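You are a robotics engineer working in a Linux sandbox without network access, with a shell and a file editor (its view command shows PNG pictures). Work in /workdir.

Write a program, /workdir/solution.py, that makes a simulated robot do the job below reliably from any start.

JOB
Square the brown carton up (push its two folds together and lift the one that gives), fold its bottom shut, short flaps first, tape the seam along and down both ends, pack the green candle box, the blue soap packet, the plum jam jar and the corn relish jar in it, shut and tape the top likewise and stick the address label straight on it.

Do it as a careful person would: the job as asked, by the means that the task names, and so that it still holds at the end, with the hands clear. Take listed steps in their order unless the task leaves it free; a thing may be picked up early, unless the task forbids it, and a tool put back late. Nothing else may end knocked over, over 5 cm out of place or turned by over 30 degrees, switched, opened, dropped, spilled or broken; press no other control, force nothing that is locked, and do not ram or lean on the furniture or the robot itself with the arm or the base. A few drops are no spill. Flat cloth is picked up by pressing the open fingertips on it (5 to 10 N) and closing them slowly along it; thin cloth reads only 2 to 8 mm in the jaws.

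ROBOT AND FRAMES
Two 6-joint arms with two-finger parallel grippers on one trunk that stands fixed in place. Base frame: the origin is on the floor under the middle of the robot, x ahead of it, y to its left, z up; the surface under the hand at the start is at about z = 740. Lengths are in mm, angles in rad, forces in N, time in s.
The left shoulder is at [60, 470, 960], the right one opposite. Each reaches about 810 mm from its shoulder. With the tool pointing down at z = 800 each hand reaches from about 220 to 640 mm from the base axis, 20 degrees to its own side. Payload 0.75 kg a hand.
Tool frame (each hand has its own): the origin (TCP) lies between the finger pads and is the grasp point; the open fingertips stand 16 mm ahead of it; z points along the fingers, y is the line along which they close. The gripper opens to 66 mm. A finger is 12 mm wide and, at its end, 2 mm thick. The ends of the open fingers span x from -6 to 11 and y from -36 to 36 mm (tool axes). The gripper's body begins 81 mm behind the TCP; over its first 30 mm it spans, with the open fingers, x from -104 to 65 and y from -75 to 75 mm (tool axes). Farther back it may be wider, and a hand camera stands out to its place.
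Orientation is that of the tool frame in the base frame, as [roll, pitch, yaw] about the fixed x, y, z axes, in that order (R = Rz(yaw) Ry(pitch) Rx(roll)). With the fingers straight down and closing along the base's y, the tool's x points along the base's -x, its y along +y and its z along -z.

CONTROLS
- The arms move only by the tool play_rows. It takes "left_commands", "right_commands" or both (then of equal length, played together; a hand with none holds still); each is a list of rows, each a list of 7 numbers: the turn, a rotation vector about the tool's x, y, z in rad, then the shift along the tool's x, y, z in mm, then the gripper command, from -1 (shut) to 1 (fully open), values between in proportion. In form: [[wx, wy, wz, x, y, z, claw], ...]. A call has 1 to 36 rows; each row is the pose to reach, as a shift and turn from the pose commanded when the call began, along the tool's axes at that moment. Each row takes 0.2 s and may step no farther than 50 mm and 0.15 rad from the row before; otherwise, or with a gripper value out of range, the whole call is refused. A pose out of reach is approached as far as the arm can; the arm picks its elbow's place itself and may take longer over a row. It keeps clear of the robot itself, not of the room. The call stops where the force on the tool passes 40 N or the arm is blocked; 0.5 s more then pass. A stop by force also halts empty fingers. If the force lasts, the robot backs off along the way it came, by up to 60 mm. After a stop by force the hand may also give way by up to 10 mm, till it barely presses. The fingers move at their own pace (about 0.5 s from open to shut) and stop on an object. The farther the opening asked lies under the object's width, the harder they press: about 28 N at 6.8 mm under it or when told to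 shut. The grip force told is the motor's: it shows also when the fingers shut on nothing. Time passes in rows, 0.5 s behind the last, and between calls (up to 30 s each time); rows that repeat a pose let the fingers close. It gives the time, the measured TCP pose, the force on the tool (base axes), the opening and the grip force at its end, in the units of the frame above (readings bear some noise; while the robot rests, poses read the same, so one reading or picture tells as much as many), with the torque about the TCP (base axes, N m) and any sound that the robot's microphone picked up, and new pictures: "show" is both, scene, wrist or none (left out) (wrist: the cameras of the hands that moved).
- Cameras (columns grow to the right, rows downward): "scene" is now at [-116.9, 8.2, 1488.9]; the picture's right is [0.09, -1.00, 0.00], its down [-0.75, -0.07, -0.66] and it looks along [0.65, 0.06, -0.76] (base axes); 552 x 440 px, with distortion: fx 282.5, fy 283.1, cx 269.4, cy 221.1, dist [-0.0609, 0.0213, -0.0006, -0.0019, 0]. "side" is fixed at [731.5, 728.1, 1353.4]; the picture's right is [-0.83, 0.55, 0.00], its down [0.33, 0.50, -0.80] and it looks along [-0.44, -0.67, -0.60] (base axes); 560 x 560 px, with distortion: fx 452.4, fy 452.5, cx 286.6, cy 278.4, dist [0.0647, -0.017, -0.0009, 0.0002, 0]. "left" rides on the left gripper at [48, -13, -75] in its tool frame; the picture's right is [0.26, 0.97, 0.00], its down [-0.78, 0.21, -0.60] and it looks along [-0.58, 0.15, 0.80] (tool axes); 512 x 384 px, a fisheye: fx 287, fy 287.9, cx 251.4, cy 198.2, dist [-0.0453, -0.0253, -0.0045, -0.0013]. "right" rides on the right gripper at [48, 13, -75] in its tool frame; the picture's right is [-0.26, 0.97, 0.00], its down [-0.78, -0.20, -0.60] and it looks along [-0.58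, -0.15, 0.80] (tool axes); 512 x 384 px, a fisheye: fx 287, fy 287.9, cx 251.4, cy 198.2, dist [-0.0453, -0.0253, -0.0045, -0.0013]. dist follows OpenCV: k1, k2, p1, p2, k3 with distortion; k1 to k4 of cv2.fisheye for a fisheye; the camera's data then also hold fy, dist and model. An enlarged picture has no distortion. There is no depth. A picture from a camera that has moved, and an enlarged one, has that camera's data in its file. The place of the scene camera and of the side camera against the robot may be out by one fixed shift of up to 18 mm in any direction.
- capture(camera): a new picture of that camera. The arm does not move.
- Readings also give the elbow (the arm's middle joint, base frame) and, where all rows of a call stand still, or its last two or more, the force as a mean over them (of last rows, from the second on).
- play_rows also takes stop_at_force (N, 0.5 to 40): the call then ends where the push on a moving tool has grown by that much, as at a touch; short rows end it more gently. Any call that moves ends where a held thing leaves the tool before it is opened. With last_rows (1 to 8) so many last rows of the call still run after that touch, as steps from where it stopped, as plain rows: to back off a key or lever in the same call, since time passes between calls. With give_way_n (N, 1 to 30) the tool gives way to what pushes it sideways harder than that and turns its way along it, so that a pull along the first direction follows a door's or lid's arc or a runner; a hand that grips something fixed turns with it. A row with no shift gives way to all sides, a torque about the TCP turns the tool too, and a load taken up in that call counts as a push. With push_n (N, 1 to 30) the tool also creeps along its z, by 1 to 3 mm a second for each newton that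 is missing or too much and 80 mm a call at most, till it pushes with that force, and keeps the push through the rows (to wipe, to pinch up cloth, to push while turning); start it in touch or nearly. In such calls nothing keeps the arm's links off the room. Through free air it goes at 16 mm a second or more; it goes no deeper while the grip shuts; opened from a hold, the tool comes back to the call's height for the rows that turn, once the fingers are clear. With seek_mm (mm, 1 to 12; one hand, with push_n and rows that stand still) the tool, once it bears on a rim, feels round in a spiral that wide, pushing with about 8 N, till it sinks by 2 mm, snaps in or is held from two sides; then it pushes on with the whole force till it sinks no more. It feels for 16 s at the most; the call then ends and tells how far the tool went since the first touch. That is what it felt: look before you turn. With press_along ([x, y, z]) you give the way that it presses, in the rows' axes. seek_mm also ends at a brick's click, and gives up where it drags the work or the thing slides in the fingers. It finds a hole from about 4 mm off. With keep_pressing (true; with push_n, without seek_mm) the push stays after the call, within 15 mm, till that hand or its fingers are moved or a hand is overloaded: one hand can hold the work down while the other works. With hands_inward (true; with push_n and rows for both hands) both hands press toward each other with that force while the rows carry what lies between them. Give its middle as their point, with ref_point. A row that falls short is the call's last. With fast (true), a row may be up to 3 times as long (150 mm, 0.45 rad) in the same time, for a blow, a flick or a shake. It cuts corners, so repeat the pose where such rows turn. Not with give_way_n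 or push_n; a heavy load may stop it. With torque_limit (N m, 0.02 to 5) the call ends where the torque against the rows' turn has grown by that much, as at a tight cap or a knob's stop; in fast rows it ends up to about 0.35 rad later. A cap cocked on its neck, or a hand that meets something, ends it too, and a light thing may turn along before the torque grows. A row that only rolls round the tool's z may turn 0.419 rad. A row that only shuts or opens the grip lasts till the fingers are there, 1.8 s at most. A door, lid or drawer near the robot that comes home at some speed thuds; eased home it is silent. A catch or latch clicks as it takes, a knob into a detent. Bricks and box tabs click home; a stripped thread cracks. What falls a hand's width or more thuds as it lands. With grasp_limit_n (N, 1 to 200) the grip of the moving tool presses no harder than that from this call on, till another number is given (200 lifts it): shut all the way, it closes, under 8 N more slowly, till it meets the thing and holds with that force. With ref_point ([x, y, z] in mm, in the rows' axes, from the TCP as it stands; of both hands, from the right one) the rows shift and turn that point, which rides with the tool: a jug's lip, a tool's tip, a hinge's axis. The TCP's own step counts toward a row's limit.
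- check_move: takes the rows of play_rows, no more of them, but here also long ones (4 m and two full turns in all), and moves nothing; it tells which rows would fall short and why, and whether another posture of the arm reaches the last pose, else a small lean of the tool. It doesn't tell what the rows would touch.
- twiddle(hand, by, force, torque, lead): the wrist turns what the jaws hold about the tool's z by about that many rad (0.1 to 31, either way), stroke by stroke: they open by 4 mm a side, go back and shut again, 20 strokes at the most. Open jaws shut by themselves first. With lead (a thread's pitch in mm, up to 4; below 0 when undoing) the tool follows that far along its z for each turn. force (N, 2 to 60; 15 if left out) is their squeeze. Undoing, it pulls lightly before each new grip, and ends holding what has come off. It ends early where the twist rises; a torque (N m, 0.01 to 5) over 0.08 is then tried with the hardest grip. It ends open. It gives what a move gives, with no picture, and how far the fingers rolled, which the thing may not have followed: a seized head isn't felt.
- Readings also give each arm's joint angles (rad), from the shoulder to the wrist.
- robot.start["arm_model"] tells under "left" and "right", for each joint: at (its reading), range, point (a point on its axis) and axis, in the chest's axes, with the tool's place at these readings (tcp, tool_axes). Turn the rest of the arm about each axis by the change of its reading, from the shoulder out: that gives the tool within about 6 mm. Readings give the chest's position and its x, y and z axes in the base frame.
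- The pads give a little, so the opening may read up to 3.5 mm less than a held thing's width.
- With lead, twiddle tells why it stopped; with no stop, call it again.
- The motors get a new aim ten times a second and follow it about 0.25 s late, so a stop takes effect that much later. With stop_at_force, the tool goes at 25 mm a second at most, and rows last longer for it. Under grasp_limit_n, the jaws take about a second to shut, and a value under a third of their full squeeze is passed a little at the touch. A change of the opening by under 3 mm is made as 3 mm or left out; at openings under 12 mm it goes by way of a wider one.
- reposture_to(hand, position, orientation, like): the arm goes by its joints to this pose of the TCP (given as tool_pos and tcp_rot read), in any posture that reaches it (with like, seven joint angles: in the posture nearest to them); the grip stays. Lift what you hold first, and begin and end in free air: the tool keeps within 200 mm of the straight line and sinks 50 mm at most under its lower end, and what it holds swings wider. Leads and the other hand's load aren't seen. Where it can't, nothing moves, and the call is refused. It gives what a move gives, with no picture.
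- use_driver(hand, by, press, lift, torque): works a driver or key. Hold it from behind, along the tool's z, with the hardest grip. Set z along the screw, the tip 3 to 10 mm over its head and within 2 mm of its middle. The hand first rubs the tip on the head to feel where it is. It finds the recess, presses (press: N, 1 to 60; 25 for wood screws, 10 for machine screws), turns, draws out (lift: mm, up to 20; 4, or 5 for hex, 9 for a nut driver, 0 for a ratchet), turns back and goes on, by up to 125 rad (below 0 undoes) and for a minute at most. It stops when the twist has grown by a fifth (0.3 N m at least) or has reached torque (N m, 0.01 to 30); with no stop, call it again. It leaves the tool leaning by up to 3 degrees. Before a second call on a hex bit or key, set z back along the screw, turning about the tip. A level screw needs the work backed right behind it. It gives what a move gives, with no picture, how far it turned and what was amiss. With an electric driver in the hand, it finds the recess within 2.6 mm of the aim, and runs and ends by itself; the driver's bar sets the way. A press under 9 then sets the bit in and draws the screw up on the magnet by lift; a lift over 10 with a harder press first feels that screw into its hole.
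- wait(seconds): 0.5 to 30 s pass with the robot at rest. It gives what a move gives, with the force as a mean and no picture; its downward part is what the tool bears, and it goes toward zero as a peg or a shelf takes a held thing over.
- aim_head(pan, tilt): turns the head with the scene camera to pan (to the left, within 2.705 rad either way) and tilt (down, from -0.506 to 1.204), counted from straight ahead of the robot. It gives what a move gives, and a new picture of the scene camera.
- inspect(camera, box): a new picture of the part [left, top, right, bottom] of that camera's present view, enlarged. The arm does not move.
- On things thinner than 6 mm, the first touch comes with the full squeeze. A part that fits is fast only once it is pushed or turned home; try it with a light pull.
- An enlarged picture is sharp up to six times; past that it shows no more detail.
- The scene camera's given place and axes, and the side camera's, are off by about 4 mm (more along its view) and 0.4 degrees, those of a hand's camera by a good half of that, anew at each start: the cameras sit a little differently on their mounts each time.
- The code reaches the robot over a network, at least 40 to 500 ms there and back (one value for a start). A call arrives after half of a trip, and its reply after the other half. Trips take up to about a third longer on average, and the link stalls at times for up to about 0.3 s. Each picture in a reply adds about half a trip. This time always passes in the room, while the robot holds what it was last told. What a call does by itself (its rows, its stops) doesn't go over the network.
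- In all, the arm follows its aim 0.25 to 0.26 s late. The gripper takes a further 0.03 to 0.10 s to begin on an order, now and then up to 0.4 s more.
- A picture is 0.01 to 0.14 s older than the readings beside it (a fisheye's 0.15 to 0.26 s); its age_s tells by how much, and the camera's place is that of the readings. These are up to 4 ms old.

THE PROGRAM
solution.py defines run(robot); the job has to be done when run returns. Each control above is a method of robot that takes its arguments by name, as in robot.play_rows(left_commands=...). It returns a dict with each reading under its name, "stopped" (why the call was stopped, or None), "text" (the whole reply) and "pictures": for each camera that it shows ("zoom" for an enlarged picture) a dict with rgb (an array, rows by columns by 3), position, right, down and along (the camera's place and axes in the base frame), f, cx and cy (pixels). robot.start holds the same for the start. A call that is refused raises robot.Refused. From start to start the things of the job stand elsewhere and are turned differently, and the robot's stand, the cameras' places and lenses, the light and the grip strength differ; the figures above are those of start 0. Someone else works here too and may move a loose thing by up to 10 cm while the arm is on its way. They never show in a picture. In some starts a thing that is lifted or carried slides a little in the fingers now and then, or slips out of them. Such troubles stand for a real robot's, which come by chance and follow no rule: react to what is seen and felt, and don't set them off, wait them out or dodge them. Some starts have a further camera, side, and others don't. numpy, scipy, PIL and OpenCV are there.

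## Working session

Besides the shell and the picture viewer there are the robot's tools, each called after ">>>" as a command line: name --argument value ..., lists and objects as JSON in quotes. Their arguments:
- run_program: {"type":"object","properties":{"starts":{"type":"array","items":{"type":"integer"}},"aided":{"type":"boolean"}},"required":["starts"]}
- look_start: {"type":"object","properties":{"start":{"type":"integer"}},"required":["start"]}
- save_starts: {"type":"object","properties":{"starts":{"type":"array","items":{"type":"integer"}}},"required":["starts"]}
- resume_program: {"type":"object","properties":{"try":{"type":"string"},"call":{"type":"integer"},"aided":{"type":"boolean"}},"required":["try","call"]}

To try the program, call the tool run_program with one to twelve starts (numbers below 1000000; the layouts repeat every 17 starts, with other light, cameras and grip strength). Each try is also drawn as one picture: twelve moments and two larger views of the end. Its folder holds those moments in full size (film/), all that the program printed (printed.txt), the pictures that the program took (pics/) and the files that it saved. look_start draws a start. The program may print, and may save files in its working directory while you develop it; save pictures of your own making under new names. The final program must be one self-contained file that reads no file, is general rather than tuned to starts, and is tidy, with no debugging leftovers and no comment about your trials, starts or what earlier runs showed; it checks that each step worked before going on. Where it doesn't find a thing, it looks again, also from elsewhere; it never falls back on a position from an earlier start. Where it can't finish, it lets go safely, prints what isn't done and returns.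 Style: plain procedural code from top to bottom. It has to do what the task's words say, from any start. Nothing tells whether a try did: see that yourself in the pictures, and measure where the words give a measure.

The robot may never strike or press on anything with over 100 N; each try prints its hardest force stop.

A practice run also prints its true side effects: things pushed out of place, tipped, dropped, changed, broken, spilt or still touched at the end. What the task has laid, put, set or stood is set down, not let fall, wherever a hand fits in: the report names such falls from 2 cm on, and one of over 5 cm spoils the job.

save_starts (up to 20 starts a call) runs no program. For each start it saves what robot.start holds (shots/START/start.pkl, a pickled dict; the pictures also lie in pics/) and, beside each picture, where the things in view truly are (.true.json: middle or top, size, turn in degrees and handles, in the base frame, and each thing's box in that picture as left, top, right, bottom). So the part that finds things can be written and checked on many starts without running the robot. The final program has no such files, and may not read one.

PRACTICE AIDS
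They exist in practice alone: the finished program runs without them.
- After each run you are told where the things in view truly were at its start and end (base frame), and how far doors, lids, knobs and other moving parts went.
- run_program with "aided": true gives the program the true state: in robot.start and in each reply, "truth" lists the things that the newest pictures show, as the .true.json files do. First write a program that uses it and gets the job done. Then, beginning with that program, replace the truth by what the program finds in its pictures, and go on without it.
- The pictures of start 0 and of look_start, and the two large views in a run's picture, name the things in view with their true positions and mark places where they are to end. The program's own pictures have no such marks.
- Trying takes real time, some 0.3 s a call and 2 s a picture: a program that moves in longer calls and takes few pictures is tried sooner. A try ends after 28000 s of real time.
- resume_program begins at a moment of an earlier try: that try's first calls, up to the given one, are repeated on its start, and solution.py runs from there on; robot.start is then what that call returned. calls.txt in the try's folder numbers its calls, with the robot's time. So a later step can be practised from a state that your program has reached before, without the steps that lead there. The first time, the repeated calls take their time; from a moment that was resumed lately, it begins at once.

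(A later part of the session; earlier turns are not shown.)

>>> run_program --starts '[119,120,121,122,123,124,125,126,127,128,129,130]' --aided true

```text
start 119: the program ran to its end; ended at 1401 s after 670 calls; force stops 0; side effects: none; picture: runs/112_start119/film.png
truly, at the start (base frame, mm): brown carton middle [330.0, 102.0, 742.0], turned -85.0 degrees; green candle box middle [404.0, 404.0, 760.0], turned -83.0 degrees; brown carton inside top [286.0, 98.0, 828.0], turned -85.0 degrees; blue soap packet middle [418.0, 279.0, 755.0], turned 7.0 degrees; plum jam jar middle [293.0, 464.0, 773.0], turned -162.0 degrees; corn relish jar middle [319.0, 370.0, 773.0], turned -106.0 degrees; address label middle [419.0, -360.0, 815.0], turned -74.0 degrees; brown carton back bottom flap middle [252.0, -75.0, 752.0], turned to 0.0 degrees (shut 90.0, open 0.0); brown carton back wall middle [345.0, -67.0, 752.0], turned to 178.0 degrees (shut 90.0, open 0.0); brown carton front bottom flap middle [237.0, 94.0, 742.0], turned to 0.0 degrees (shut 90.0, open 0.0); brown carton left bottom flap middle [237.0, 129.0, 749.0], turned to 0.0 degrees (shut 90.0, open 0.0); brown carton left wall middle [327.0, 137.0, 749.0], turned to 2.0 degrees (shut 90.0, open 0.0); brown carton right wall middle [349.0, -102.0, 745.0], turned to 2.0 degrees (shut 90.0, open 0.0); brown carton back top flap middle [439.0, -58.0, 752.0], turned to 0.0 degrees (shut 90.0, open 0.0); brown carton front top flap middle [423.0, 111.0, 742.0], turned to 0.0 degrees (shut 90.0, open 0.0); brown carton left top flap middle [416.0, 146.0, 749.0], turned to 0.0 degrees (shut 90.0, open 0.0)
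truly, at the end (base frame, mm): brown carton middle [304.0, 91.0, 792.0], turned 45.0 degrees; green candle box middle [427.0, 16.0, 767.0], turned -134.0 degrees; brown carton inside top [365.0, 30.0, 748.0], turned 45.0 degrees; blue soap packet middle [424.0, 13.0, 801.0], turned 45.0 degrees; plum jam jar middle [392.0, 93.0, 781.0], turned 152.0 degrees; corn relish jar middle [344.0, 46.0, 777.0], turned -91.0 degrees; address label middle [401.0, 4.0, 845.0], turned -42.0 degrees; label feeder middle [444.0, -353.0, 777.0], turned -74.0 degrees; red tape gun middle [549.0, 363.0, 769.0], turned 19.0 degrees
truly, parts that move: brown carton back bottom flap turns from 90 (shut) to 0 (open) degrees: 0 at the start, -13.1 to 90.4 on the way, 90 at the end; brown carton back wall turns from 90 (shut) to 0 (open) degrees: 178 at the start, 45 to 178 on the way, 92.3 at the end; brown carton front bottom flap turns from 90 (shut) to 0 (open) degrees: 0 at the start, -1.3 to 90.3 on the way, 90 at the end; brown carton left bottom flap turns from 90 (shut) to 0 (open) degrees: 0 at the start, 0 to 168.4 on the way, 89.7 at the end; brown carton left wall turns from 90 (shut) to 0 (open) degrees: 2 at the start, 2 to 135 on the way, 87.7 at the end; brown carton right wall turns from 90 (shut) to 0 (open) degrees: 2 at the start, 2 to 135 on the way, 87.7 at the end; brown carton back top flap turns from 90 (shut) to 0 (open) degrees: 0 at the start, -81.7 to 90.3 on the way, 90.2 at the end; brown carton front top flap turns from 90 (shut) to 0 (open) degrees: 0 at the start, -87.3 to 90.3 on the way, 90.1 at the end
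pack: stopped in row 6 (left hand): the held thing left the tool; the commanded pose is now the measured one
seal: stopped in row 7 (left hand): the held thing left the tool; the commanded pose is now the measured one
done 1397.6

start 120: the program ran to its end; ended at 1430 s after 723 calls; force stops 0; side effects: none; picture: runs/112_start120/film.png
truly, at the start (base frame, mm): brown carton middle [415.0, 105.0, 742.0], turned -90.0 degrees; green candle box middle [333.0, 484.0, 760.0], turned -99.0 degrees; brown carton inside top [370.0, 105.0, 828.0], turned -90.0 degrees; blue soap packet middle [410.0, 298.0, 755.0], turned -4.0 degrees; plum jam jar middle [335.0, 375.0, 773.0], turned 77.0 degrees; corn relish jar middle [324.0, 295.0, 773.0], turned -175.0 degrees; address label middle [495.0, -300.0, 815.0], turned -90.0 degrees; brown carton back bottom flap middle [321.0, -65.0, 752.0], turned to 0.0 degrees (shut 90.0, open 0.0); brown carton back wall middle [415.0, -65.0, 752.0], turned to 178.0 degrees (shut 90.0, open 0.0); brown carton front bottom flap middle [321.0, 105.0, 742.0], turned to 0.0 degrees (shut 90.0, open 0.0); brown carton left bottom flap middle [325.0, 140.0, 749.0], turned to 0.0 degrees (shut 90.0, open 0.0); brown carton left wall middle [415.0, 140.0, 749.0], turned to 2.0 degrees (shut 90.0, open 0.0); brown carton back top flap middle [509.0, -65.0, 752.0], turned to 0.0 degrees (shut 90.0, open 0.0); brown carton front top flap middle [509.0, 105.0, 742.0], turned to 0.0 degrees (shut 90.0, open 0.0); brown carton left top flap middle [505.0, 140.0, 749.0], turned to 0.0 degrees (shut 90.0, open 0.0); red tape gun middle [550.0, 406.0, 769.0], turned -82.0 degrees
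truly, at the end (base frame, mm): brown carton middle [308.0, 85.0, 792.0], turned 40.0 degrees; green candle box middle [426.0, -2.0, 767.0], turned 44.0 degrees; brown carton inside top [364.0, 19.0, 748.0], turned 40.0 degrees; blue soap packet middle [426.0, -5.0, 802.0], turned 42.0 degrees; plum jam jar middle [398.0, 75.0, 781.0], turned -127.0 degrees; corn relish jar middle [348.0, 34.0, 777.0], turned -172.0 degrees; address label middle [394.0, -13.0, 845.0], turned -49.0 degrees; red tape gun middle [551.0, 405.0, 769.0], turned -81.0 degrees
truly, parts that move: brown carton back bottom flap turns from 90 (shut) to 0 (open) degrees: 0 at the start, -13.1 to 90.3 on the way, 90 at the end; brown carton back wall turns from 90 (shut) to 0 (open) degrees: 178 at the start, 45 to 178 on the way, 91.5 at the end; brown carton front bottom flap turns from 90 (shut) to 0 (open) degrees: 0 at the start, -1 to 90.4 on the way, 90 at the end; brown carton left bottom flap turns from 90 (shut) to 0 (open) degrees: 0 at the start, 0 to 172 on the way, 89.7 at the end; brown carton left wall turns from 90 (shut) to 0 (open) degrees: 2 at the start, 2 to 135 on the way, 88.5 at the end; brown carton back top flap turns from 90 (shut) to 0 (open) degrees: 0 at the start, -80 to 90.3 on the way, 90.2 at the end; brown carton front top flap turns from 90 (shut) to 0 (open) degrees: 0 at the start, -85.4 to 90.3 on the way, 90.1 at the end; brown carton left top flap turns from 90 (shut) to 0 (open) degrees: 0 at the start, 0 to 159.2 on the way, 90 at the end
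calibrate: the carton was moved
calibrate: the carton was moved
done 1428.3

start 121: the program ran to its end; ended at 1203 s after 623 calls; force stops 0; side effects: none; picture: runs/112_start121/film.png
truly, at the start (base frame, mm): brown carton middle [426.0, 11.0, 742.0], turned -86.0 degrees; green candle box middle [463.0, 357.0, 760.0], turned -48.0 degrees; brown carton inside top [382.0, 7.0, 828.0], turned -86.0 degrees; blue soap packet middle [468.0, 209.0, 755.0], turned 14.0 degrees; plum jam jar middle [332.0, 316.0, 773.0], turned -75.0 degrees; corn relish jar middle [377.0, 233.0, 773.0], turned -95.0 degrees; address label middle [472.0, -403.0, 815.0], turned -129.0 degrees; red tape gun middle [609.0, 350.0, 769.0], turned -82.0 degrees; brown carton front bottom flap middle [332.0, 4.0, 742.0], turned to 0.0 degrees (shut 90.0, open 0.0); brown carton left bottom flap middle [334.0, 39.0, 749.0], turned to 0.0 degrees (shut 90.0, open 0.0); brown carton back bottom flap middle [345.0, -166.0, 752.0], turned to 0.0 degrees (shut 90.0, open 0.0); brown carton left wall middle [423.0, 46.0, 749.0], turned to 2.0 degrees (shut 90.0, open 0.0); brown carton back wall middle [439.0, -159.0, 752.0], turned to 178.0 degrees (shut 90.0, open 0.0); brown carton left top flap middle [513.0, 52.0, 749.0], turned to 0.0 degrees (shut 90.0, open 0.0); brown carton front top flap middle [520.0, 17.0, 742.0], turned to 0.0 degrees (shut 90.0, open 0.0); brown carton back top flap middle [532.0, -152.0, 752.0], turned to 0.0 degrees (shut 90.0, open 0.0)
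truly, at the end (base frame, mm): brown carton middle [317.0, 80.0, 792.0], turned 44.0 degrees; green candle box middle [434.0, 2.0, 767.0], turned 45.0 degrees; brown carton inside top [377.0, 17.0, 748.0], turned 44.0 degrees; blue soap packet middle [440.0, 0.0, 802.0], turned -135.0 degrees; plum jam jar middle [407.0, 78.0, 781.0], turned -91.0 degrees; corn relish jar middle [355.0, 29.0, 777.0], turned -80.0 degrees; address label middle [411.0, -11.0, 845.0], turned -46.0 degrees; label feeder middle [493.0, -419.0, 777.0], turned -129.0 degrees
truly, parts that move: brown carton front bottom flap turns from 90 (shut) to 0 (open) degrees: 0 at the start, -0.8 to 90.5 on the way, 90 at the end; brown carton left bottom flap turns from 90 (shut) to 0 (open) degrees: 0 at the start, 0 to 172 on the way, 89.7 at the end; brown carton back bottom flap turns from 90 (shut) to 0 (open) degrees: 0 at the start, -12.9 to 90.4 on the way, 90 at the end; brown carton left wall turns from 90 (shut) to 0 (open) degrees: 2 at the start, 2 to 135 on the way, 90.4 at the end; brown carton back wall turns from 90 (shut) to 0 (open) degrees: 178 at the start, 45 to 178 on the way, 89.6 at the end; brown carton left top flap turns from 90 (shut) to 0 (open) degrees: 0 at the start, 0 to 161.9 on the way, 90 at the end; brown carton front top flap turns from 90 (shut) to 0 (open) degrees: 0 at the start, -85.4 to 90.3 on the way, 90.1 at the end; brown carton back top flap turns from 90 (shut) to 0 (open) degrees: 0 at the start, -79.9 to 90.3 on the way, 90.2 at the end
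done 1201.5

start 122: the program ran to its end; ended at 1726 s after 825 calls; force stops 0; side effects: none; picture: runs/112_start122/film.png
truly, at the start (base frame, mm): brown carton middle [415.0, 5.0, 742.0], turned -90.0 degrees; green candle box middle [415.0, 325.0, 760.0], turned 98.0 degrees; brown carton inside top [370.0, 5.0, 828.0], turned -90.0 degrees; blue soap packet middle [410.0, 198.0, 755.0], turned -4.0 degrees; plum jam jar middle [311.0, 368.0, 773.0], turned 159.0 degrees; corn relish jar middle [305.0, 205.0, 773.0], turned -90.0 degrees; address label middle [495.0, -400.0, 815.0], turned -90.0 degrees; brown carton back bottom flap middle [321.0, -165.0, 752.0], turned to 0.0 degrees (shut 90.0, open 0.0); brown carton front bottom flap middle [321.0, 5.0, 742.0], turned to 0.0 degrees (shut 90.0, open 0.0); brown carton left bottom flap middle [325.0, 40.0, 749.0], turned to 0.0 degrees (shut 90.0, open 0.0); brown carton right bottom flap middle [325.0, -200.0, 745.0], turned to -0.0 degrees (shut 90.0, open 0.0); brown carton back wall middle [415.0, -165.0, 752.0], turned to 178.0 degrees (shut 90.0, open 0.0); red tape gun middle [550.0, 306.0, 769.0], turned -82.0 degrees; brown carton left wall middle [415.0, 40.0, 749.0], turned to 2.0 degrees (shut 90.0, open 0.0); brown carton back top flap middle [509.0, -165.0, 752.0], turned to 0.0 degrees (shut 90.0, open 0.0); brown carton front top flap middle [509.0, 5.0, 742.0], turned to 0.0 degrees (shut 90.0, open 0.0)
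truly, at the end (base frame, mm): brown carton middle [328.0, 108.0, 792.0], turned 42.0 degrees; green candle box middle [443.0, 27.0, 767.0], turned 43.0 degrees; brown carton inside top [386.0, 44.0, 748.0], turned 42.0 degrees; blue soap packet middle [446.0, 20.0, 802.0], turned -139.0 degrees; plum jam jar middle [419.0, 105.0, 781.0], turned 112.0 degrees; corn relish jar middle [370.0, 57.0, 777.0], turned -78.0 degrees; address label middle [421.0, 16.0, 845.0], turned -47.0 degrees; label feeder middle [521.0, -400.0, 777.0], turned -90.0 degrees
truly, parts that move: brown carton back bottom flap turns from 90 (shut) to 0 (open) degrees: 0 at the start, -12.4 to 90.4 on the way, 90 at the end; brown carton front bottom flap turns from 90 (shut) to 0 (open) degrees: 0 at the start, -0.9 to 90.5 on the way, 90 at the end; brown carton left bottom flap turns from 90 (shut) to 0 (open) degrees: 0 at the start, 0 to 170.2 on the way, 89.7 at the end; brown carton right bottom flap turns from 90 (shut) to 0 (open) degrees: -0 at the start, -0 to 172 on the way, 89.7 at the end; brown carton back wall turns from 90 (shut) to 0 (open) degrees: 178 at the start, 45 to 178 on the way, 89.9 at the end; brown carton left wall turns from 90 (shut) to 0 (open) degrees: 2 at the start, 2 to 135 on the way, 90.1 at the end; brown carton back top flap turns from 90 (shut) to 0 (open) degrees: 0 at the start, -81.1 to 90.3 on the way, 90.1 at the end; brown carton front top flap turns from 90 (shut) to 0 (open) degrees: 0 at the start, -85.8 to 90.3 on the way, 90 at the end
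open_carton: stopped in row 8 (left hand): the held thing left the tool; the commanded pose is now the measured one
seal: stopped in row 10 (left hand): the held thing left the tool; the commanded pose is now the measured one
seal: stopped in row 8 (left hand): the held thing left the tool; the commanded pose is now the measured one
done 1723.5

start 123: the program ran to its end; ended at 1212 s after 611 calls; force stops 0; side effects: none; picture: runs/112_start123/film.png
truly, at the start (base frame, mm): brown carton middle [339.0, 39.0, 742.0], turned -77.0 degrees; green candle box middle [309.0, 364.0, 760.0], turned -99.0 degrees; brown carton inside top [296.0, 29.0, 828.0], turned -77.0 degrees; blue soap packet middle [314.0, 245.0, 755.0], turned 4.0 degrees; plum jam jar middle [228.0, 348.0, 773.0], turned 45.0 degrees; corn relish jar middle [223.0, 235.0, 773.0], turned -61.0 degrees; address label middle [408.0, -361.0, 815.0], turned -88.0 degrees; brown carton left wall middle [331.0, 73.0, 749.0], turned to 2.0 degrees (shut 90.0, open 0.0); brown carton back wall middle [378.0, -127.0, 752.0], turned to 178.0 degrees (shut 90.0, open 0.0); brown carton front top flap middle [431.0, 60.0, 742.0], turned to 0.0 degrees (shut 90.0, open 0.0); brown carton front bottom flap middle [248.0, 17.0, 742.0], turned to 0.0 degrees (shut 90.0, open 0.0); brown carton left top flap middle [419.0, 93.0, 749.0], turned to 0.0 degrees (shut 90.0, open 0.0); brown carton left bottom flap middle [244.0, 53.0, 749.0], turned to 0.0 degrees (shut 90.0, open 0.0); brown carton back top flap middle [469.0, -105.0, 752.0], turned to 0.0 degrees (shut 90.0, open 0.0); brown carton back bottom flap middle [286.0, -148.0, 752.0], turned to 0.0 degrees (shut 90.0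, open 0.0); leaflet middle [643.0, -112.0, 873.0], turned -92.0 degrees
truly, at the end (base frame, mm): brown carton middle [338.0, 67.0, 792.0], turned 41.0 degrees; green candle box middle [459.0, -10.0, 767.0], turned 41.0 degrees; brown carton inside top [396.0, 2.0, 748.0], turned 41.0 degrees; blue soap packet middle [466.0, -19.0, 802.0], turned 42.0 degrees; plum jam jar middle [430.0, 65.0, 781.0], turned -91.0 degrees; corn relish jar middle [383.0, 12.0, 777.0], turned -19.0 degrees; address label middle [425.0, -26.0, 845.0], turned -46.0 degrees; red tape gun middle [446.0, 418.0, 769.0], turned -97.0 degrees; label feeder middle [434.0, -360.0, 777.0], turned -88.0 degrees
truly, parts that move: brown carton left wall turns from 90 (shut) to 0 (open) degrees: 2 at the start, 2 to 135 on the way, 89.1 at the end; brown carton back wall turns from 90 (shut) to 0 (open) degrees: 178 at the start, 45 to 178 on the way, 90.9 at the end; brown carton front top flap turns from 90 (shut) to 0 (open) degrees: 0 at the start, -86.9 to 90.3 on the way, 90.1 at the end; brown carton front bottom flap turns from 90 (shut) to 0 (open) degrees: 0 at the start, -0.9 to 90.5 on the way, 90 at the end; brown carton left top flap turns from 90 (shut) to 0 (open) degrees: 0 at the start, 0 to 162.8 on the way, 89.9 at the end; brown carton left bottom flap turns from 90 (shut) to 0 (open) degrees: 0 at the start, 0 to 169.8 on the way, 89.7 at the end; brown carton back top flap turns from 90 (shut) to 0 (open) degrees: 0 at the start, -79 to 90.3 on the way, 90.2 at the end; brown carton back bottom flap turns from 90 (shut) to 0 (open) degrees: 0 at the start, -11.9 to 90.4 on the way, 90 at the end
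done 1210.0

start 124: the program ran to its end; ended at 1156 s after 667 calls; force stops 0; side effects: none; picture: runs/112_start124/film.png
truly, at the start (base frame, mm): brown carton middle [315.0, 105.0, 742.0], turned -90.0 degrees; green candle box middle [301.0, 426.0, 760.0], turned 119.0 degrees; brown carton inside top [270.0, 105.0, 828.0], turned -90.0 degrees; blue soap packet middle [302.0, 311.0, 755.0], turned -111.0 degrees; plum jam jar middle [205.0, 405.0, 773.0], turned -90.0 degrees; corn relish jar middle [205.0, 305.0, 773.0], turned -90.0 degrees; address label middle [395.0, -300.0, 815.0], turned -90.0 degrees; label feeder middle [421.0, -300.0, 777.0], turned -90.0 degrees; red tape gun middle [450.0, 406.0, 769.0], turned -82.0 degrees; brown carton left wall middle [315.0, 140.0, 749.0], turned to 2.0 degrees (shut 90.0, open 0.0); brown carton left top flap middle [405.0, 140.0, 749.0], turned to 0.0 degrees (shut 90.0, open 0.0); brown carton left bottom flap middle [225.0, 140.0, 749.0], turned to 0.0 degrees (shut 90.0, open 0.0)
truly, at the end (base frame, mm): brown carton middle [307.0, 94.0, 792.0], turned 48.0 degrees; green candle box middle [439.0, 33.0, 767.0], turned 48.0 degrees; brown carton inside top [371.0, 36.0, 748.0], turned 48.0 degrees; blue soap packet middle [442.0, 28.0, 802.0], turned 47.0 degrees; plum jam jar middle [404.0, 101.0, 781.0], turned 138.0 degrees; corn relish jar middle [356.0, 51.0, 777.0], turned -43.0 degrees; address label middle [409.0, 8.0, 845.0], turned -41.0 degrees; red tape gun middle [456.0, 425.0, 769.0], turned -91.0 degrees; label feeder middle [421.0, -300.0, 777.0], turned -90.0 degrees
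truly, parts that move: brown carton left wall turns from 90 (shut) to 0 (open) degrees: 2 at the start, 2 to 135 on the way, 87.8 at the end; brown carton left top flap turns from 90 (shut) to 0 (open) degrees: 0 at the start, 0 to 162.6 on the way, 90 at the end; brown carton left bottom flap turns from 90 (shut) to 0 (open) degrees: 0 at the start, 0 to 172 on the way, 89.7 at the end; brown carton front top flap turns from 90 (shut) to 0 (open) degrees: 0 at the start, -87.5 to 90.3 on the way, 90.1 at the end; brown carton back top flap turns from 90 (shut) to 0 (open) degrees: 0 at the start, -82.3 to 90.3 on the way, 90.2 at the end; brown carton back wall turns from 90 (shut) to 0 (open) degrees: 178 at the start, 45 to 178 on the way, 92.2 at the end; brown carton right top flap turns from 90 (shut) to 0 (open) degrees: -0 at the start, -0 to 103.8 on the way, 89.9 at the end; brown carton front bottom flap turns from 90 (shut) to 0 (open) degrees: 0 at the start, -1.9 to 90.3 on the way, 90 at the end
done 1155.1

start 125: the program ran to its end; ended at 1153 s after 596 calls; force stops 0; side effects: none; picture: runs/112_start125/film.png
truly, at the start (base frame, mm): brown carton middle [306.0, -20.0, 742.0], turned -93.0 degrees; green candle box middle [287.0, 407.0, 760.0], turned 162.0 degrees; brown carton inside top [262.0, -18.0, 828.0], turned -93.0 degrees; blue soap packet middle [327.0, 176.0, 755.0], turned 84.0 degrees; plum jam jar middle [253.0, 296.0, 773.0], turned 9.0 degrees; corn relish jar middle [242.0, 206.0, 773.0], turned -81.0 degrees; address label middle [434.0, -411.0, 815.0], turned -126.0 degrees; brown carton back wall middle [298.0, -189.0, 752.0], turned to 178.0 degrees (shut 90.0, open 0.0); brown carton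 back top flap middle [392.0, -194.0, 752.0], turned to 0.0 degrees (shut 90.0, open 0.0); brown carton front top flap middle [400.0, -24.0, 742.0], turned to 0.0 degrees (shut 90.0, open 0.0); brown carton left top flap middle [398.0, 11.0, 749.0], turned to 0.0 degrees (shut 90.0, open 0.0); brown carton left wall middle [308.0, 15.0, 749.0], turned to 2.0 degrees (shut 90.0, open 0.0); brown carton back bottom flap middle [204.0, -185.0, 752.0], turned to 0.0 degrees (shut 90.0, open 0.0); brown carton front bottom flap middle [213.0, -15.0, 742.0], turned to 0.0 degrees (shut 90.0, open 0.0); brown carton left bottom flap middle [218.0, 20.0, 749.0], turned to 0.0 degrees (shut 90.0, open 0.0); red tape gun middle [498.0, 318.0, 769.0], turned -81.0 degrees
truly, at the end (base frame, mm): brown carton middle [322.0, 92.0, 792.0], turned 45.0 degrees; green candle box middle [456.0, 21.0, 767.0], turned 46.0 degrees; brown carton inside top [383.0, 31.0, 748.0], turned 45.0 degrees; blue soap packet middle [451.0, 19.0, 802.0], turned -135.0 degrees; plum jam jar middle [419.0, 100.0, 781.0], turned -157.0 degrees; corn relish jar middle [367.0, 48.0, 777.0], turned -68.0 degrees; address label middle [417.0, 2.0, 845.0], turned -45.0 degrees; label feeder middle [455.0, -426.0, 777.0], turned -126.0 degrees; red tape gun middle [498.0, 317.0, 769.0], turned -80.0 degrees
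truly, parts that move: brown carton back wall turns from 90 (shut) to 0 (open) degrees: 178 at the start, 45 to 178 on the way, 90.4 at the end; brown carton back top flap turns from 90 (shut) to 0 (open) degrees: 0 at the start, -76.6 to 90.2 on the way, 90.2 at the end; brown carton front top flap turns from 90 (shut) to 0 (open) degrees: 0 at the start, -95.8 to 90.3 on the way, 90.1 at the end; brown carton left top flap turns from 90 (shut) to 0 (open) degrees: 0 at the start, 0 to 162.8 on the way, 89.9 at the end; brown carton left wall turns from 90 (shut) to 0 (open) degrees: 2 at the start, 2 to 135 on the way, 89.6 at the end; brown carton back bottom flap turns from 90 (shut) to 0 (open) degrees: 0 at the start, -13.8 to 90.6 on the way, 90 at the end; brown carton front bottom flap turns from 90 (shut) to 0 (open) degrees: 0 at the start, -0.7 to 90.6 on the way, 90 at the end; brown carton left bottom flap turns from 90 (shut) to 0 (open) degrees: 0 at the start, 0 to 172 on the way, 89.7 at the end
done 1151.8

start 126: the program ran to its end; ended at 1332 s after 624 calls; force stops 0; side effects: none; picture: runs/112_start126/film.png
truly, at the start (base frame, mm): brown carton middle [403.0, 64.0, 742.0], turned -90.0 degrees; green candle box middle [413.0, 453.0, 760.0], turned -109.0 degrees; brown carton inside top [358.0, 64.0, 828.0], turned -90.0 degrees; blue soap packet middle [441.0, 319.0, 755.0], turned -40.0 degrees; plum jam jar middle [288.0, 420.0, 773.0], turned -90.0 degrees; corn relish jar middle [305.0, 323.0, 773.0], turned -60.0 degrees; address label middle [471.0, -297.0, 815.0], turned -98.0 degrees; brown carton front bottom flap middle [309.0, 65.0, 742.0], turned to 0.0 degrees (shut 90.0, open 0.0); brown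 carton back bottom flap middle [307.0, -105.0, 752.0], turned to 0.0 degrees (shut 90.0, open 0.0); red tape gun middle [586.0, 428.0, 769.0], turned -95.0 degrees; brown carton left bottom flap middle [313.0, 100.0, 749.0], turned to 0.0 degrees (shut 90.0, open 0.0); brown carton back wall middle [401.0, -106.0, 752.0], turned to 178.0 degrees (shut 90.0, open 0.0); brown carton left wall middle [403.0, 99.0, 749.0], turned to 2.0 degrees (shut 90.0, open 0.0); brown carton front top flap middle [496.0, 63.0, 742.0], turned to 0.0 degrees (shut 90.0, open 0.0); brown carton left top flap middle [493.0, 98.0, 749.0], turned to 0.0 degrees (shut 90.0, open 0.0); brown carton back top flap middle [495.0, -107.0, 752.0], turned to 0.0 degrees (shut 90.0, open 0.0)
truly, at the end (base frame, mm): brown carton middle [316.0, 79.0, 792.0], turned 42.0 degrees; green candle box middle [433.0, -6.0, 767.0], turned 41.0 degrees; brown carton inside top [374.0, 15.0, 748.0], turned 42.0 degrees; blue soap packet middle [440.0, -7.0, 802.0], turned -141.0 degrees; plum jam jar middle [413.0, 76.0, 781.0], turned -139.0 degrees; corn relish jar middle [356.0, 30.0, 777.0], turned -19.0 degrees; address label middle [408.0, -16.0, 845.0], turned -48.0 degrees; label feeder middle [497.0, -300.0, 777.0], turned -98.0 degrees; red tape gun middle [580.0, 430.0, 769.0], turned -95.0 degrees
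truly, parts that move: brown carton front bottom flap turns from 90 (shut) to 0 (open) degrees: 0 at the start, -1 to 90.6 on the way, 90 at the end; brown carton back bottom flap turns from 90 (shut) to 0 (open) degrees: 0 at the start, -13.4 to 90.5 on the way, 90 at the end; brown carton left bottom flap turns from 90 (shut) to 0 (open) degrees: 0 at the start, 0 to 172 on the way, 94.2 at the end; brown carton back wall turns from 90 (shut) to 0 (open) degrees: 178 at the start, 45 to 178 on the way, 91.3 at the end; brown carton left wall turns from 90 (shut) to 0 (open) degrees: 2 at the start, 2 to 135 on the way, 88.7 at the end; brown carton front top flap turns from 90 (shut) to 0 (open) degrees: 0 at the start, -88.5 to 90.3 on the way, 90.1 at the end; brown carton left top flap turns from 90 (shut) to 0 (open) degrees: 0 at the start, 0 to 161.4 on the way, 90 at the end; brown carton back top flap turns from 90 (shut) to 0 (open) degrees: 0 at the start, -82.2 to 90.3 on the way, 90.3 at the end
done 1328.9

start 127: the program ran to its end; ended at 304 s after 186 calls; force stops 0; side effects: none; picture: runs/112_start127/film.png
truly, at the start (base frame, mm): brown carton middle [447.0, -31.0, 742.0], turned -68.0 degrees; green candle box middle [499.0, 329.0, 760.0], turned -92.0 degrees; brown carton inside top [405.0, -47.0, 828.0], turned -68.0 degrees; blue soap packet middle [513.0, 203.0, 755.0], turned 61.0 degrees; plum jam jar middle [382.0, 314.0, 773.0], turned -113.0 degrees; corn relish jar middle [398.0, 206.0, 773.0], turned -77.0 degrees; address label middle [656.0, -368.0, 815.0], turned -80.0 degrees; brown carton front bottom flap middle [359.0, -65.0, 742.0], turned to 0.0 degrees (shut 90.0, open 0.0); brown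 carton left bottom flap middle [350.0, -31.0, 749.0], turned to 0.0 degrees (shut 90.0, open 0.0); brown carton back bottom flap middle [422.0, -223.0, 752.0], turned to 0.0 degrees (shut 90.0, open 0.0); brown carton left wall middle [434.0, 2.0, 749.0], turned to 2.0 degrees (shut 90.0, open 0.0); brown carton right bottom flap middle [439.0, -254.0, 745.0], turned to -0.0 degrees (shut 90.0, open 0.0); brown carton back wall middle [509.0, -188.0, 752.0], turned to 178.0 degrees (shut 90.0, open 0.0); brown carton right wall middle [522.0, -221.0, 745.0], turned to 2.0 degrees (shut 90.0, open 0.0); brown carton left top flap middle [517.0, 35.0, 749.0], turned to 0.0 degrees (shut 90.0, open 0.0); brown carton front top flap middle [534.0, 4.0, 742.0], turned to 0.0 degrees (shut 90.0, open 0.0)
truly, at the end (base frame, mm): brown carton middle [487.0, -410.0, 779.0], turned -77.0 degrees; green candle box middle [499.0, 329.0, 760.0], turned -92.0 degrees; brown carton inside top [420.0, -425.0, 848.0], turned -77.0 degrees; blue soap packet middle [513.0, 203.0, 755.0], turned 61.0 degrees; plum jam jar middle [382.0, 314.0, 773.0], turned -113.0 degrees; corn relish jar middle [395.0, 413.0, 773.0], turned -77.0 degrees; address label middle [655.0, -368.0, 815.0], turned -80.0 degrees; brown carton back bottom flap middle [354.0, -460.0, 915.0], turned to 0.2 degrees (shut 90.0, open 0.0); brown carton back wall middle [441.0, -440.0, 943.0], turned to 96.6 degrees (shut 90.0, open 0.0); brown carton right bottom flap middle [408.0, -563.0, 834.0], turned to 0.0 degrees (shut 90.0, open 0.0); brown carton back top flap middle [528.0, -420.0, 971.0], turned to 0.0 degrees (shut 90.0, open 0.0); brown carton right wall middle [491.0, -544.0, 861.0], turned to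 83.4 degrees (shut 90.0, open 0.0); brown carton right top flap middle [575.0, -524.0, 888.0], turned to 0.9 degrees (shut 90.0, open 0.0); brown carton left bottom flap middle [353.0, -325.0, 835.0], turned to 0.3 degrees (shut 90.0, open 0.0); brown carton left wall middle [437.0, -306.0, 861.0], turned to 83.4 degrees (shut 90.0, open 0.0); brown carton front bottom flap middle [399.0, -430.0, 753.0], turned to 2.6 degrees (shut 90.0, open 0.0)
truly, parts that move: brown carton front bottom flap turns from 90 (shut) to 0 (open) degrees: 0 at the start, 0 to 2.6 on the way, 2.6 at the end; brown carton left bottom flap turns from 90 (shut) to 0 (open) degrees: 0 at the start, 0 to 0.3 on the way, 0.3 at the end; brown carton back bottom flap turns from 90 (shut) to 0 (open) degrees: 0 at the start, 0 to 0.2 on the way, 0.2 at the end; brown carton left wall turns from 90 (shut) to 0 (open) degrees: 2 at the start, 2 to 135 on the way, 83.4 at the end; brown carton right bottom flap turns from 90 (shut) to 0 (open) degrees: -0 at the start, -0 to -0 on the way, 0 at the end; brown carton back wall turns from 90 (shut) to 0 (open) degrees: 178 at the start, 45 to 178 on the way, 96.6 at the end; brown carton right wall turns from 90 (shut) to 0 (open) degrees: 2 at the start, 2 to 135 on the way, 83.4 at the end; brown carton left top flap turns from 90 (shut) to 0 (open) degrees: 0 at the start, 0 to 0 on the way, 0 at the end
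open_carton: the right hand cannot get at its work
open_carton: the left hand cannot get at its work
open_carton: the left hand cannot get at its work
open_carton: the left hand cannot get at its work
open_carton: the left hand cannot get at its work
open_carton: the left hand cannot get at its work
TROUBLE in open_carton given up []

start 128: the program ran to its end; ended at 1176 s after 578 calls; force stops 0; side effects: none; picture: runs/112_start128/film.png
truly, at the start (base frame, mm): brown carton middle [466.0, -82.0, 742.0], turned -109.0 degrees; green candle box middle [473.0, 333.0, 760.0], turned -102.0 degrees; brown carton inside top [424.0, -68.0, 828.0], turned -109.0 degrees; blue soap packet middle [472.0, 110.0, 755.0], turned -12.0 degrees; plum jam jar middle [369.0, 322.0, 773.0], turned -14.0 degrees; corn relish jar middle [360.0, 135.0, 773.0], turned 38.0 degrees; address label middle [574.0, -412.0, 815.0], turned -79.0 degrees; brown carton back bottom flap middle [322.0, -213.0, 752.0], turned to 0.0 degrees (shut 90.0, open 0.0); brown carton front bottom flap middle [377.0, -52.0, 742.0], turned to 0.0 degrees (shut 90.0, open 0.0); brown carton back wall middle [411.0, -243.0, 752.0], turned to 178.0 degrees (shut 90.0, open 0.0); brown carton left bottom flap middle [392.0, -20.0, 749.0], turned to 0.0 degrees (shut 90.0, open 0.0); brown carton left wall middle [477.0, -49.0, 749.0], turned to 2.0 degrees (shut 90.0, open 0.0); brown carton back top flap middle [500.0, -273.0, 752.0], turned to 0.0 degrees (shut 90.0, open 0.0); brown carton front top flap middle [555.0, -112.0, 742.0], turned to 0.0 degrees (shut 90.0, open 0.0); brown carton left top flap middle [562.0, -78.0, 749.0], turned to 0.0 degrees (shut 90.0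, open 0.0); red tape gun middle [631.0, 281.0, 769.0], turned -76.0 degrees
truly, at the end (base frame, mm): brown carton middle [334.0, 77.0, 792.0], turned 44.0 degrees; green candle box middle [457.0, 2.0, 767.0], turned -137.0 degrees; brown carton inside top [394.0, 14.0, 748.0], turned 44.0 degrees; blue soap packet middle [464.0, -2.0, 802.0], turned -134.0 degrees; plum jam jar middle [428.0, 75.0, 781.0], turned -32.0 degrees; corn relish jar middle [374.0, 25.0, 777.0], turned 82.0 degrees; address label middle [421.0, -18.0, 845.0], turned -47.0 degrees; label feeder middle [599.0, -407.0, 777.0], turned -79.0 degrees
truly, parts that move: brown carton back bottom flap turns from 90 (shut) to 0 (open) degrees: 0 at the start, -12.3 to 90.4 on the way, 90 at the end; brown carton front bottom flap turns from 90 (shut) to 0 (open) degrees: 0 at the start, -0.6 to 90.6 on the way, 90 at the end; brown carton back wall turns from 90 (shut) to 0 (open) degrees: 178 at the start, 45 to 178 on the way, 89.6 at the end; brown carton left bottom flap turns from 90 (shut) to 0 (open) degrees: 0 at the start, 0 to 165.2 on the way, 89.7 at the end; brown carton left wall turns from 90 (shut) to 0 (open) degrees: 2 at the start, 2 to 135 on the way, 90.4 at the end; brown carton back top flap turns from 90 (shut) to 0 (open) degrees: 0 at the start, -77.2 to 90.3 on the way, 90.2 at the end; brown carton front top flap turns from 90 (shut) to 0 (open) degrees: 0 at the start, -83.9 to 90.3 on the way, 90.1 at the end; brown carton left top flap turns from 90 (shut) to 0 (open) degrees: 0 at the start, 0 to 163.2 on the way, 90 at the end
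done 1174.6

start 129: the program ran to its end; ended at 1255 s after 645 calls; force stops 0; side effects: none; picture: runs/112_start129/film.png
truly, at the start (base frame, mm): brown carton middle [458.0, -57.0, 742.0], turned -93.0 degrees; green candle box middle [422.0, 253.0, 760.0], turned -20.0 degrees; brown carton inside top [413.0, -55.0, 828.0], turned -93.0 degrees; blue soap packet middle [459.0, 398.0, 755.0], turned 127.0 degrees; plum jam jar middle [347.0, 357.0, 773.0], turned 126.0 degrees; corn relish jar middle [340.0, 148.0, 773.0], turned -83.0 degrees; address label middle [463.0, -422.0, 815.0], turned -121.0 degrees; brown carton front bottom flap middle [364.0, -53.0, 742.0], turned to 0.0 degrees (shut 90.0, open 0.0); brown carton left bottom flap middle [369.0, -18.0, 749.0], turned to 0.0 degrees (shut 90.0, open 0.0); brown carton back bottom flap middle [356.0, -222.0, 752.0], turned to 0.0 degrees (shut 90.0, open 0.0); brown carton left wall middle [459.0, -22.0, 749.0], turned to 2.0 degrees (shut 90.0, open 0.0); brown carton back wall middle [450.0, -226.0, 752.0], turned to 178.0 degrees (shut 90.0, open 0.0); brown carton right bottom flap middle [359.0, -258.0, 745.0], turned to -0.0 degrees (shut 90.0, open 0.0); brown carton front top flap middle [551.0, -61.0, 742.0], turned to 0.0 degrees (shut 90.0, open 0.0); brown carton left top flap middle [549.0, -25.0, 749.0], turned to 0.0 degrees (shut 90.0, open 0.0); brown carton back top flap middle [544.0, -230.0, 752.0], turned to 0.0 degrees (shut 90.0, open 0.0)
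truly, at the end (base frame, mm): brown carton middle [344.0, 70.0, 792.0], turned 48.0 degrees; green candle box middle [466.0, 3.0, 767.0], turned -131.0 degrees; brown carton inside top [409.0, 12.0, 748.0], turned 48.0 degrees; blue soap packet middle [473.0, -6.0, 802.0], turned 49.0 degrees; plum jam jar middle [438.0, 72.0, 781.0], turned 83.0 degrees; corn relish jar middle [391.0, 20.0, 777.0], turned -96.0 degrees; address label middle [446.0, -13.0, 845.0], turned -41.0 degrees; label feeder middle [486.0, -435.0, 777.0], turned -122.0 degrees
truly, parts that move: brown carton front bottom flap turns from 90 (shut) to 0 (open) degrees: 0 at the start, -0.9 to 90.5 on the way, 90 at the end; brown carton left bottom flap turns from 90 (shut) to 0 (open) degrees: 0 at the start, 0 to 167.4 on the way, 89.7 at the end; brown carton back bottom flap turns from 90 (shut) to 0 (open) degrees: 0 at the start, -12.3 to 90.4 on the way, 90 at the end; brown carton left wall turns from 90 (shut) to 0 (open) degrees: 2 at the start, 2 to 135 on the way, 90.7 at the end; brown carton back wall turns from 90 (shut) to 0 (open) degrees: 178 at the start, 45 to 178 on the way, 89.3 at the end; brown carton right bottom flap turns from 90 (shut) to 0 (open) degrees: -0 at the start, -0 to 172 on the way, 89.7 at the end; brown carton front top flap turns from 90 (shut) to 0 (open) degrees: 0 at the start, -85.7 to 90.3 on the way, 90.1 at the end; brown carton left top flap turns from 90 (shut) to 0 (open) degrees: 0 at the start, 0 to 163.1 on the way, 90.4 at the end
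done 1253.2

start 130: the program ran to its end; ended at 1354 s after 702 calls; force stops 1, the hardest at 49 N; side effects: none; picture: runs/112_start130/film.png
truly, at the start (base frame, mm): brown carton middle [322.0, 52.0, 742.0], turned -80.0 degrees; green candle box middle [359.0, 437.0, 760.0], turned -92.0 degrees; brown carton inside top [278.0, 45.0, 828.0], turned -80.0 degrees; blue soap packet middle [363.0, 340.0, 755.0], turned -1.0 degrees; plum jam jar middle [282.0, 440.0, 773.0], turned -179.0 degrees; corn relish jar middle [273.0, 312.0, 773.0], turned -25.0 degrees; address label middle [407.0, -308.0, 815.0], turned -123.0 degrees; brown carton left wall middle [316.0, 87.0, 749.0], turned to 2.0 degrees (shut 90.0, open 0.0); brown carton front top flap middle [414.0, 68.0, 742.0], turned to 0.0 degrees (shut 90.0, open 0.0); brown carton back wall middle [351.0, -115.0, 752.0], turned to 178.0 degrees (shut 90.0, open 0.0); brown carton left top flap middle [405.0, 102.0, 749.0], turned to 0.0 degrees (shut 90.0, open 0.0); brown carton back top flap middle [443.0, -99.0, 752.0], turned to 0.0 degrees (shut 90.0, open 0.0); brown carton front bottom flap middle [229.0, 37.0, 742.0], turned to 0.0 degrees (shut 90.0, open 0.0); brown carton left bottom flap middle [227.0, 72.0, 749.0], turned to 0.0 degrees (shut 90.0, open 0.0); brown carton back bottom flap middle [258.0, -131.0, 752.0], turned to 0.0 degrees (shut 90.0, open 0.0); leaflet middle [661.0, 16.0, 873.0], turned -100.0 degrees
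truly, at the end (base frame, mm): brown carton middle [317.0, 91.0, 792.0], turned 39.0 degrees; green candle box middle [432.0, 4.0, 767.0], turned 40.0 degrees; brown carton inside top [372.0, 23.0, 748.0], turned 39.0 degrees; blue soap packet middle [435.0, 2.0, 802.0], turned -140.0 degrees; plum jam jar middle [413.0, 82.0, 781.0], turned 100.0 degrees; corn relish jar middle [354.0, 34.0, 777.0], turned 15.0 degrees; address label middle [285.0, -601.0, 740.0], turned 39.0 degrees; label feeder middle [429.0, -322.0, 777.0], turned -123.0 degrees; red tape gun middle [512.0, 442.0, 769.0], turned -100.0 degrees
truly, parts that move: brown carton left wall turns from 90 (shut) to 0 (open) degrees: 2 at the start, 2 to 135 on the way, 88.4 at the end; brown carton front top flap turns from 90 (shut) to 0 (open) degrees: 0 at the start, -85.7 to 90.3 on the way, 90.2 at the end; brown carton back wall turns from 90 (shut) to 0 (open) degrees: 178 at the start, 45 to 178 on the way, 91.6 at the end; brown carton left top flap turns from 90 (shut) to 0 (open) degrees: 0 at the start, 0 to 161.1 on the way, 89.9 at the end; brown carton back top flap turns from 90 (shut) to 0 (open) degrees: 0 at the start, -85 to 90.3 on the way, 90.2 at the end; brown carton front bottom flap turns from 90 (shut) to 0 (open) degrees: 0 at the start, -1 to 90.5 on the way, 90 at the end; brown carton left bottom flap turns from 90 (shut) to 0 (open) degrees: 0 at the start, 0 to 172 on the way, 89.7 at the end; brown carton back bottom flap turns from 90 (shut) to 0 (open) degrees: 0 at the start, -12.5 to 90.4 on the way, 90 at the end
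pack: stopped in row 6 (left hand): the held thing left the tool; the commanded pose is now the measured one
lay_label: stopped in row 2 (right hand): the force on the tool passed its limit at 49 N (the readings are from after the stop); the commanded pose is now the measured one
lay_label: the address label is not to be seen
lay_label: the address label is not to be seen
lay_label: the address label is not to be seen
lay_label: the address label is not to be seen
lay_label: the address label is not to be seen
TROUBLE in lay_label given up []
```

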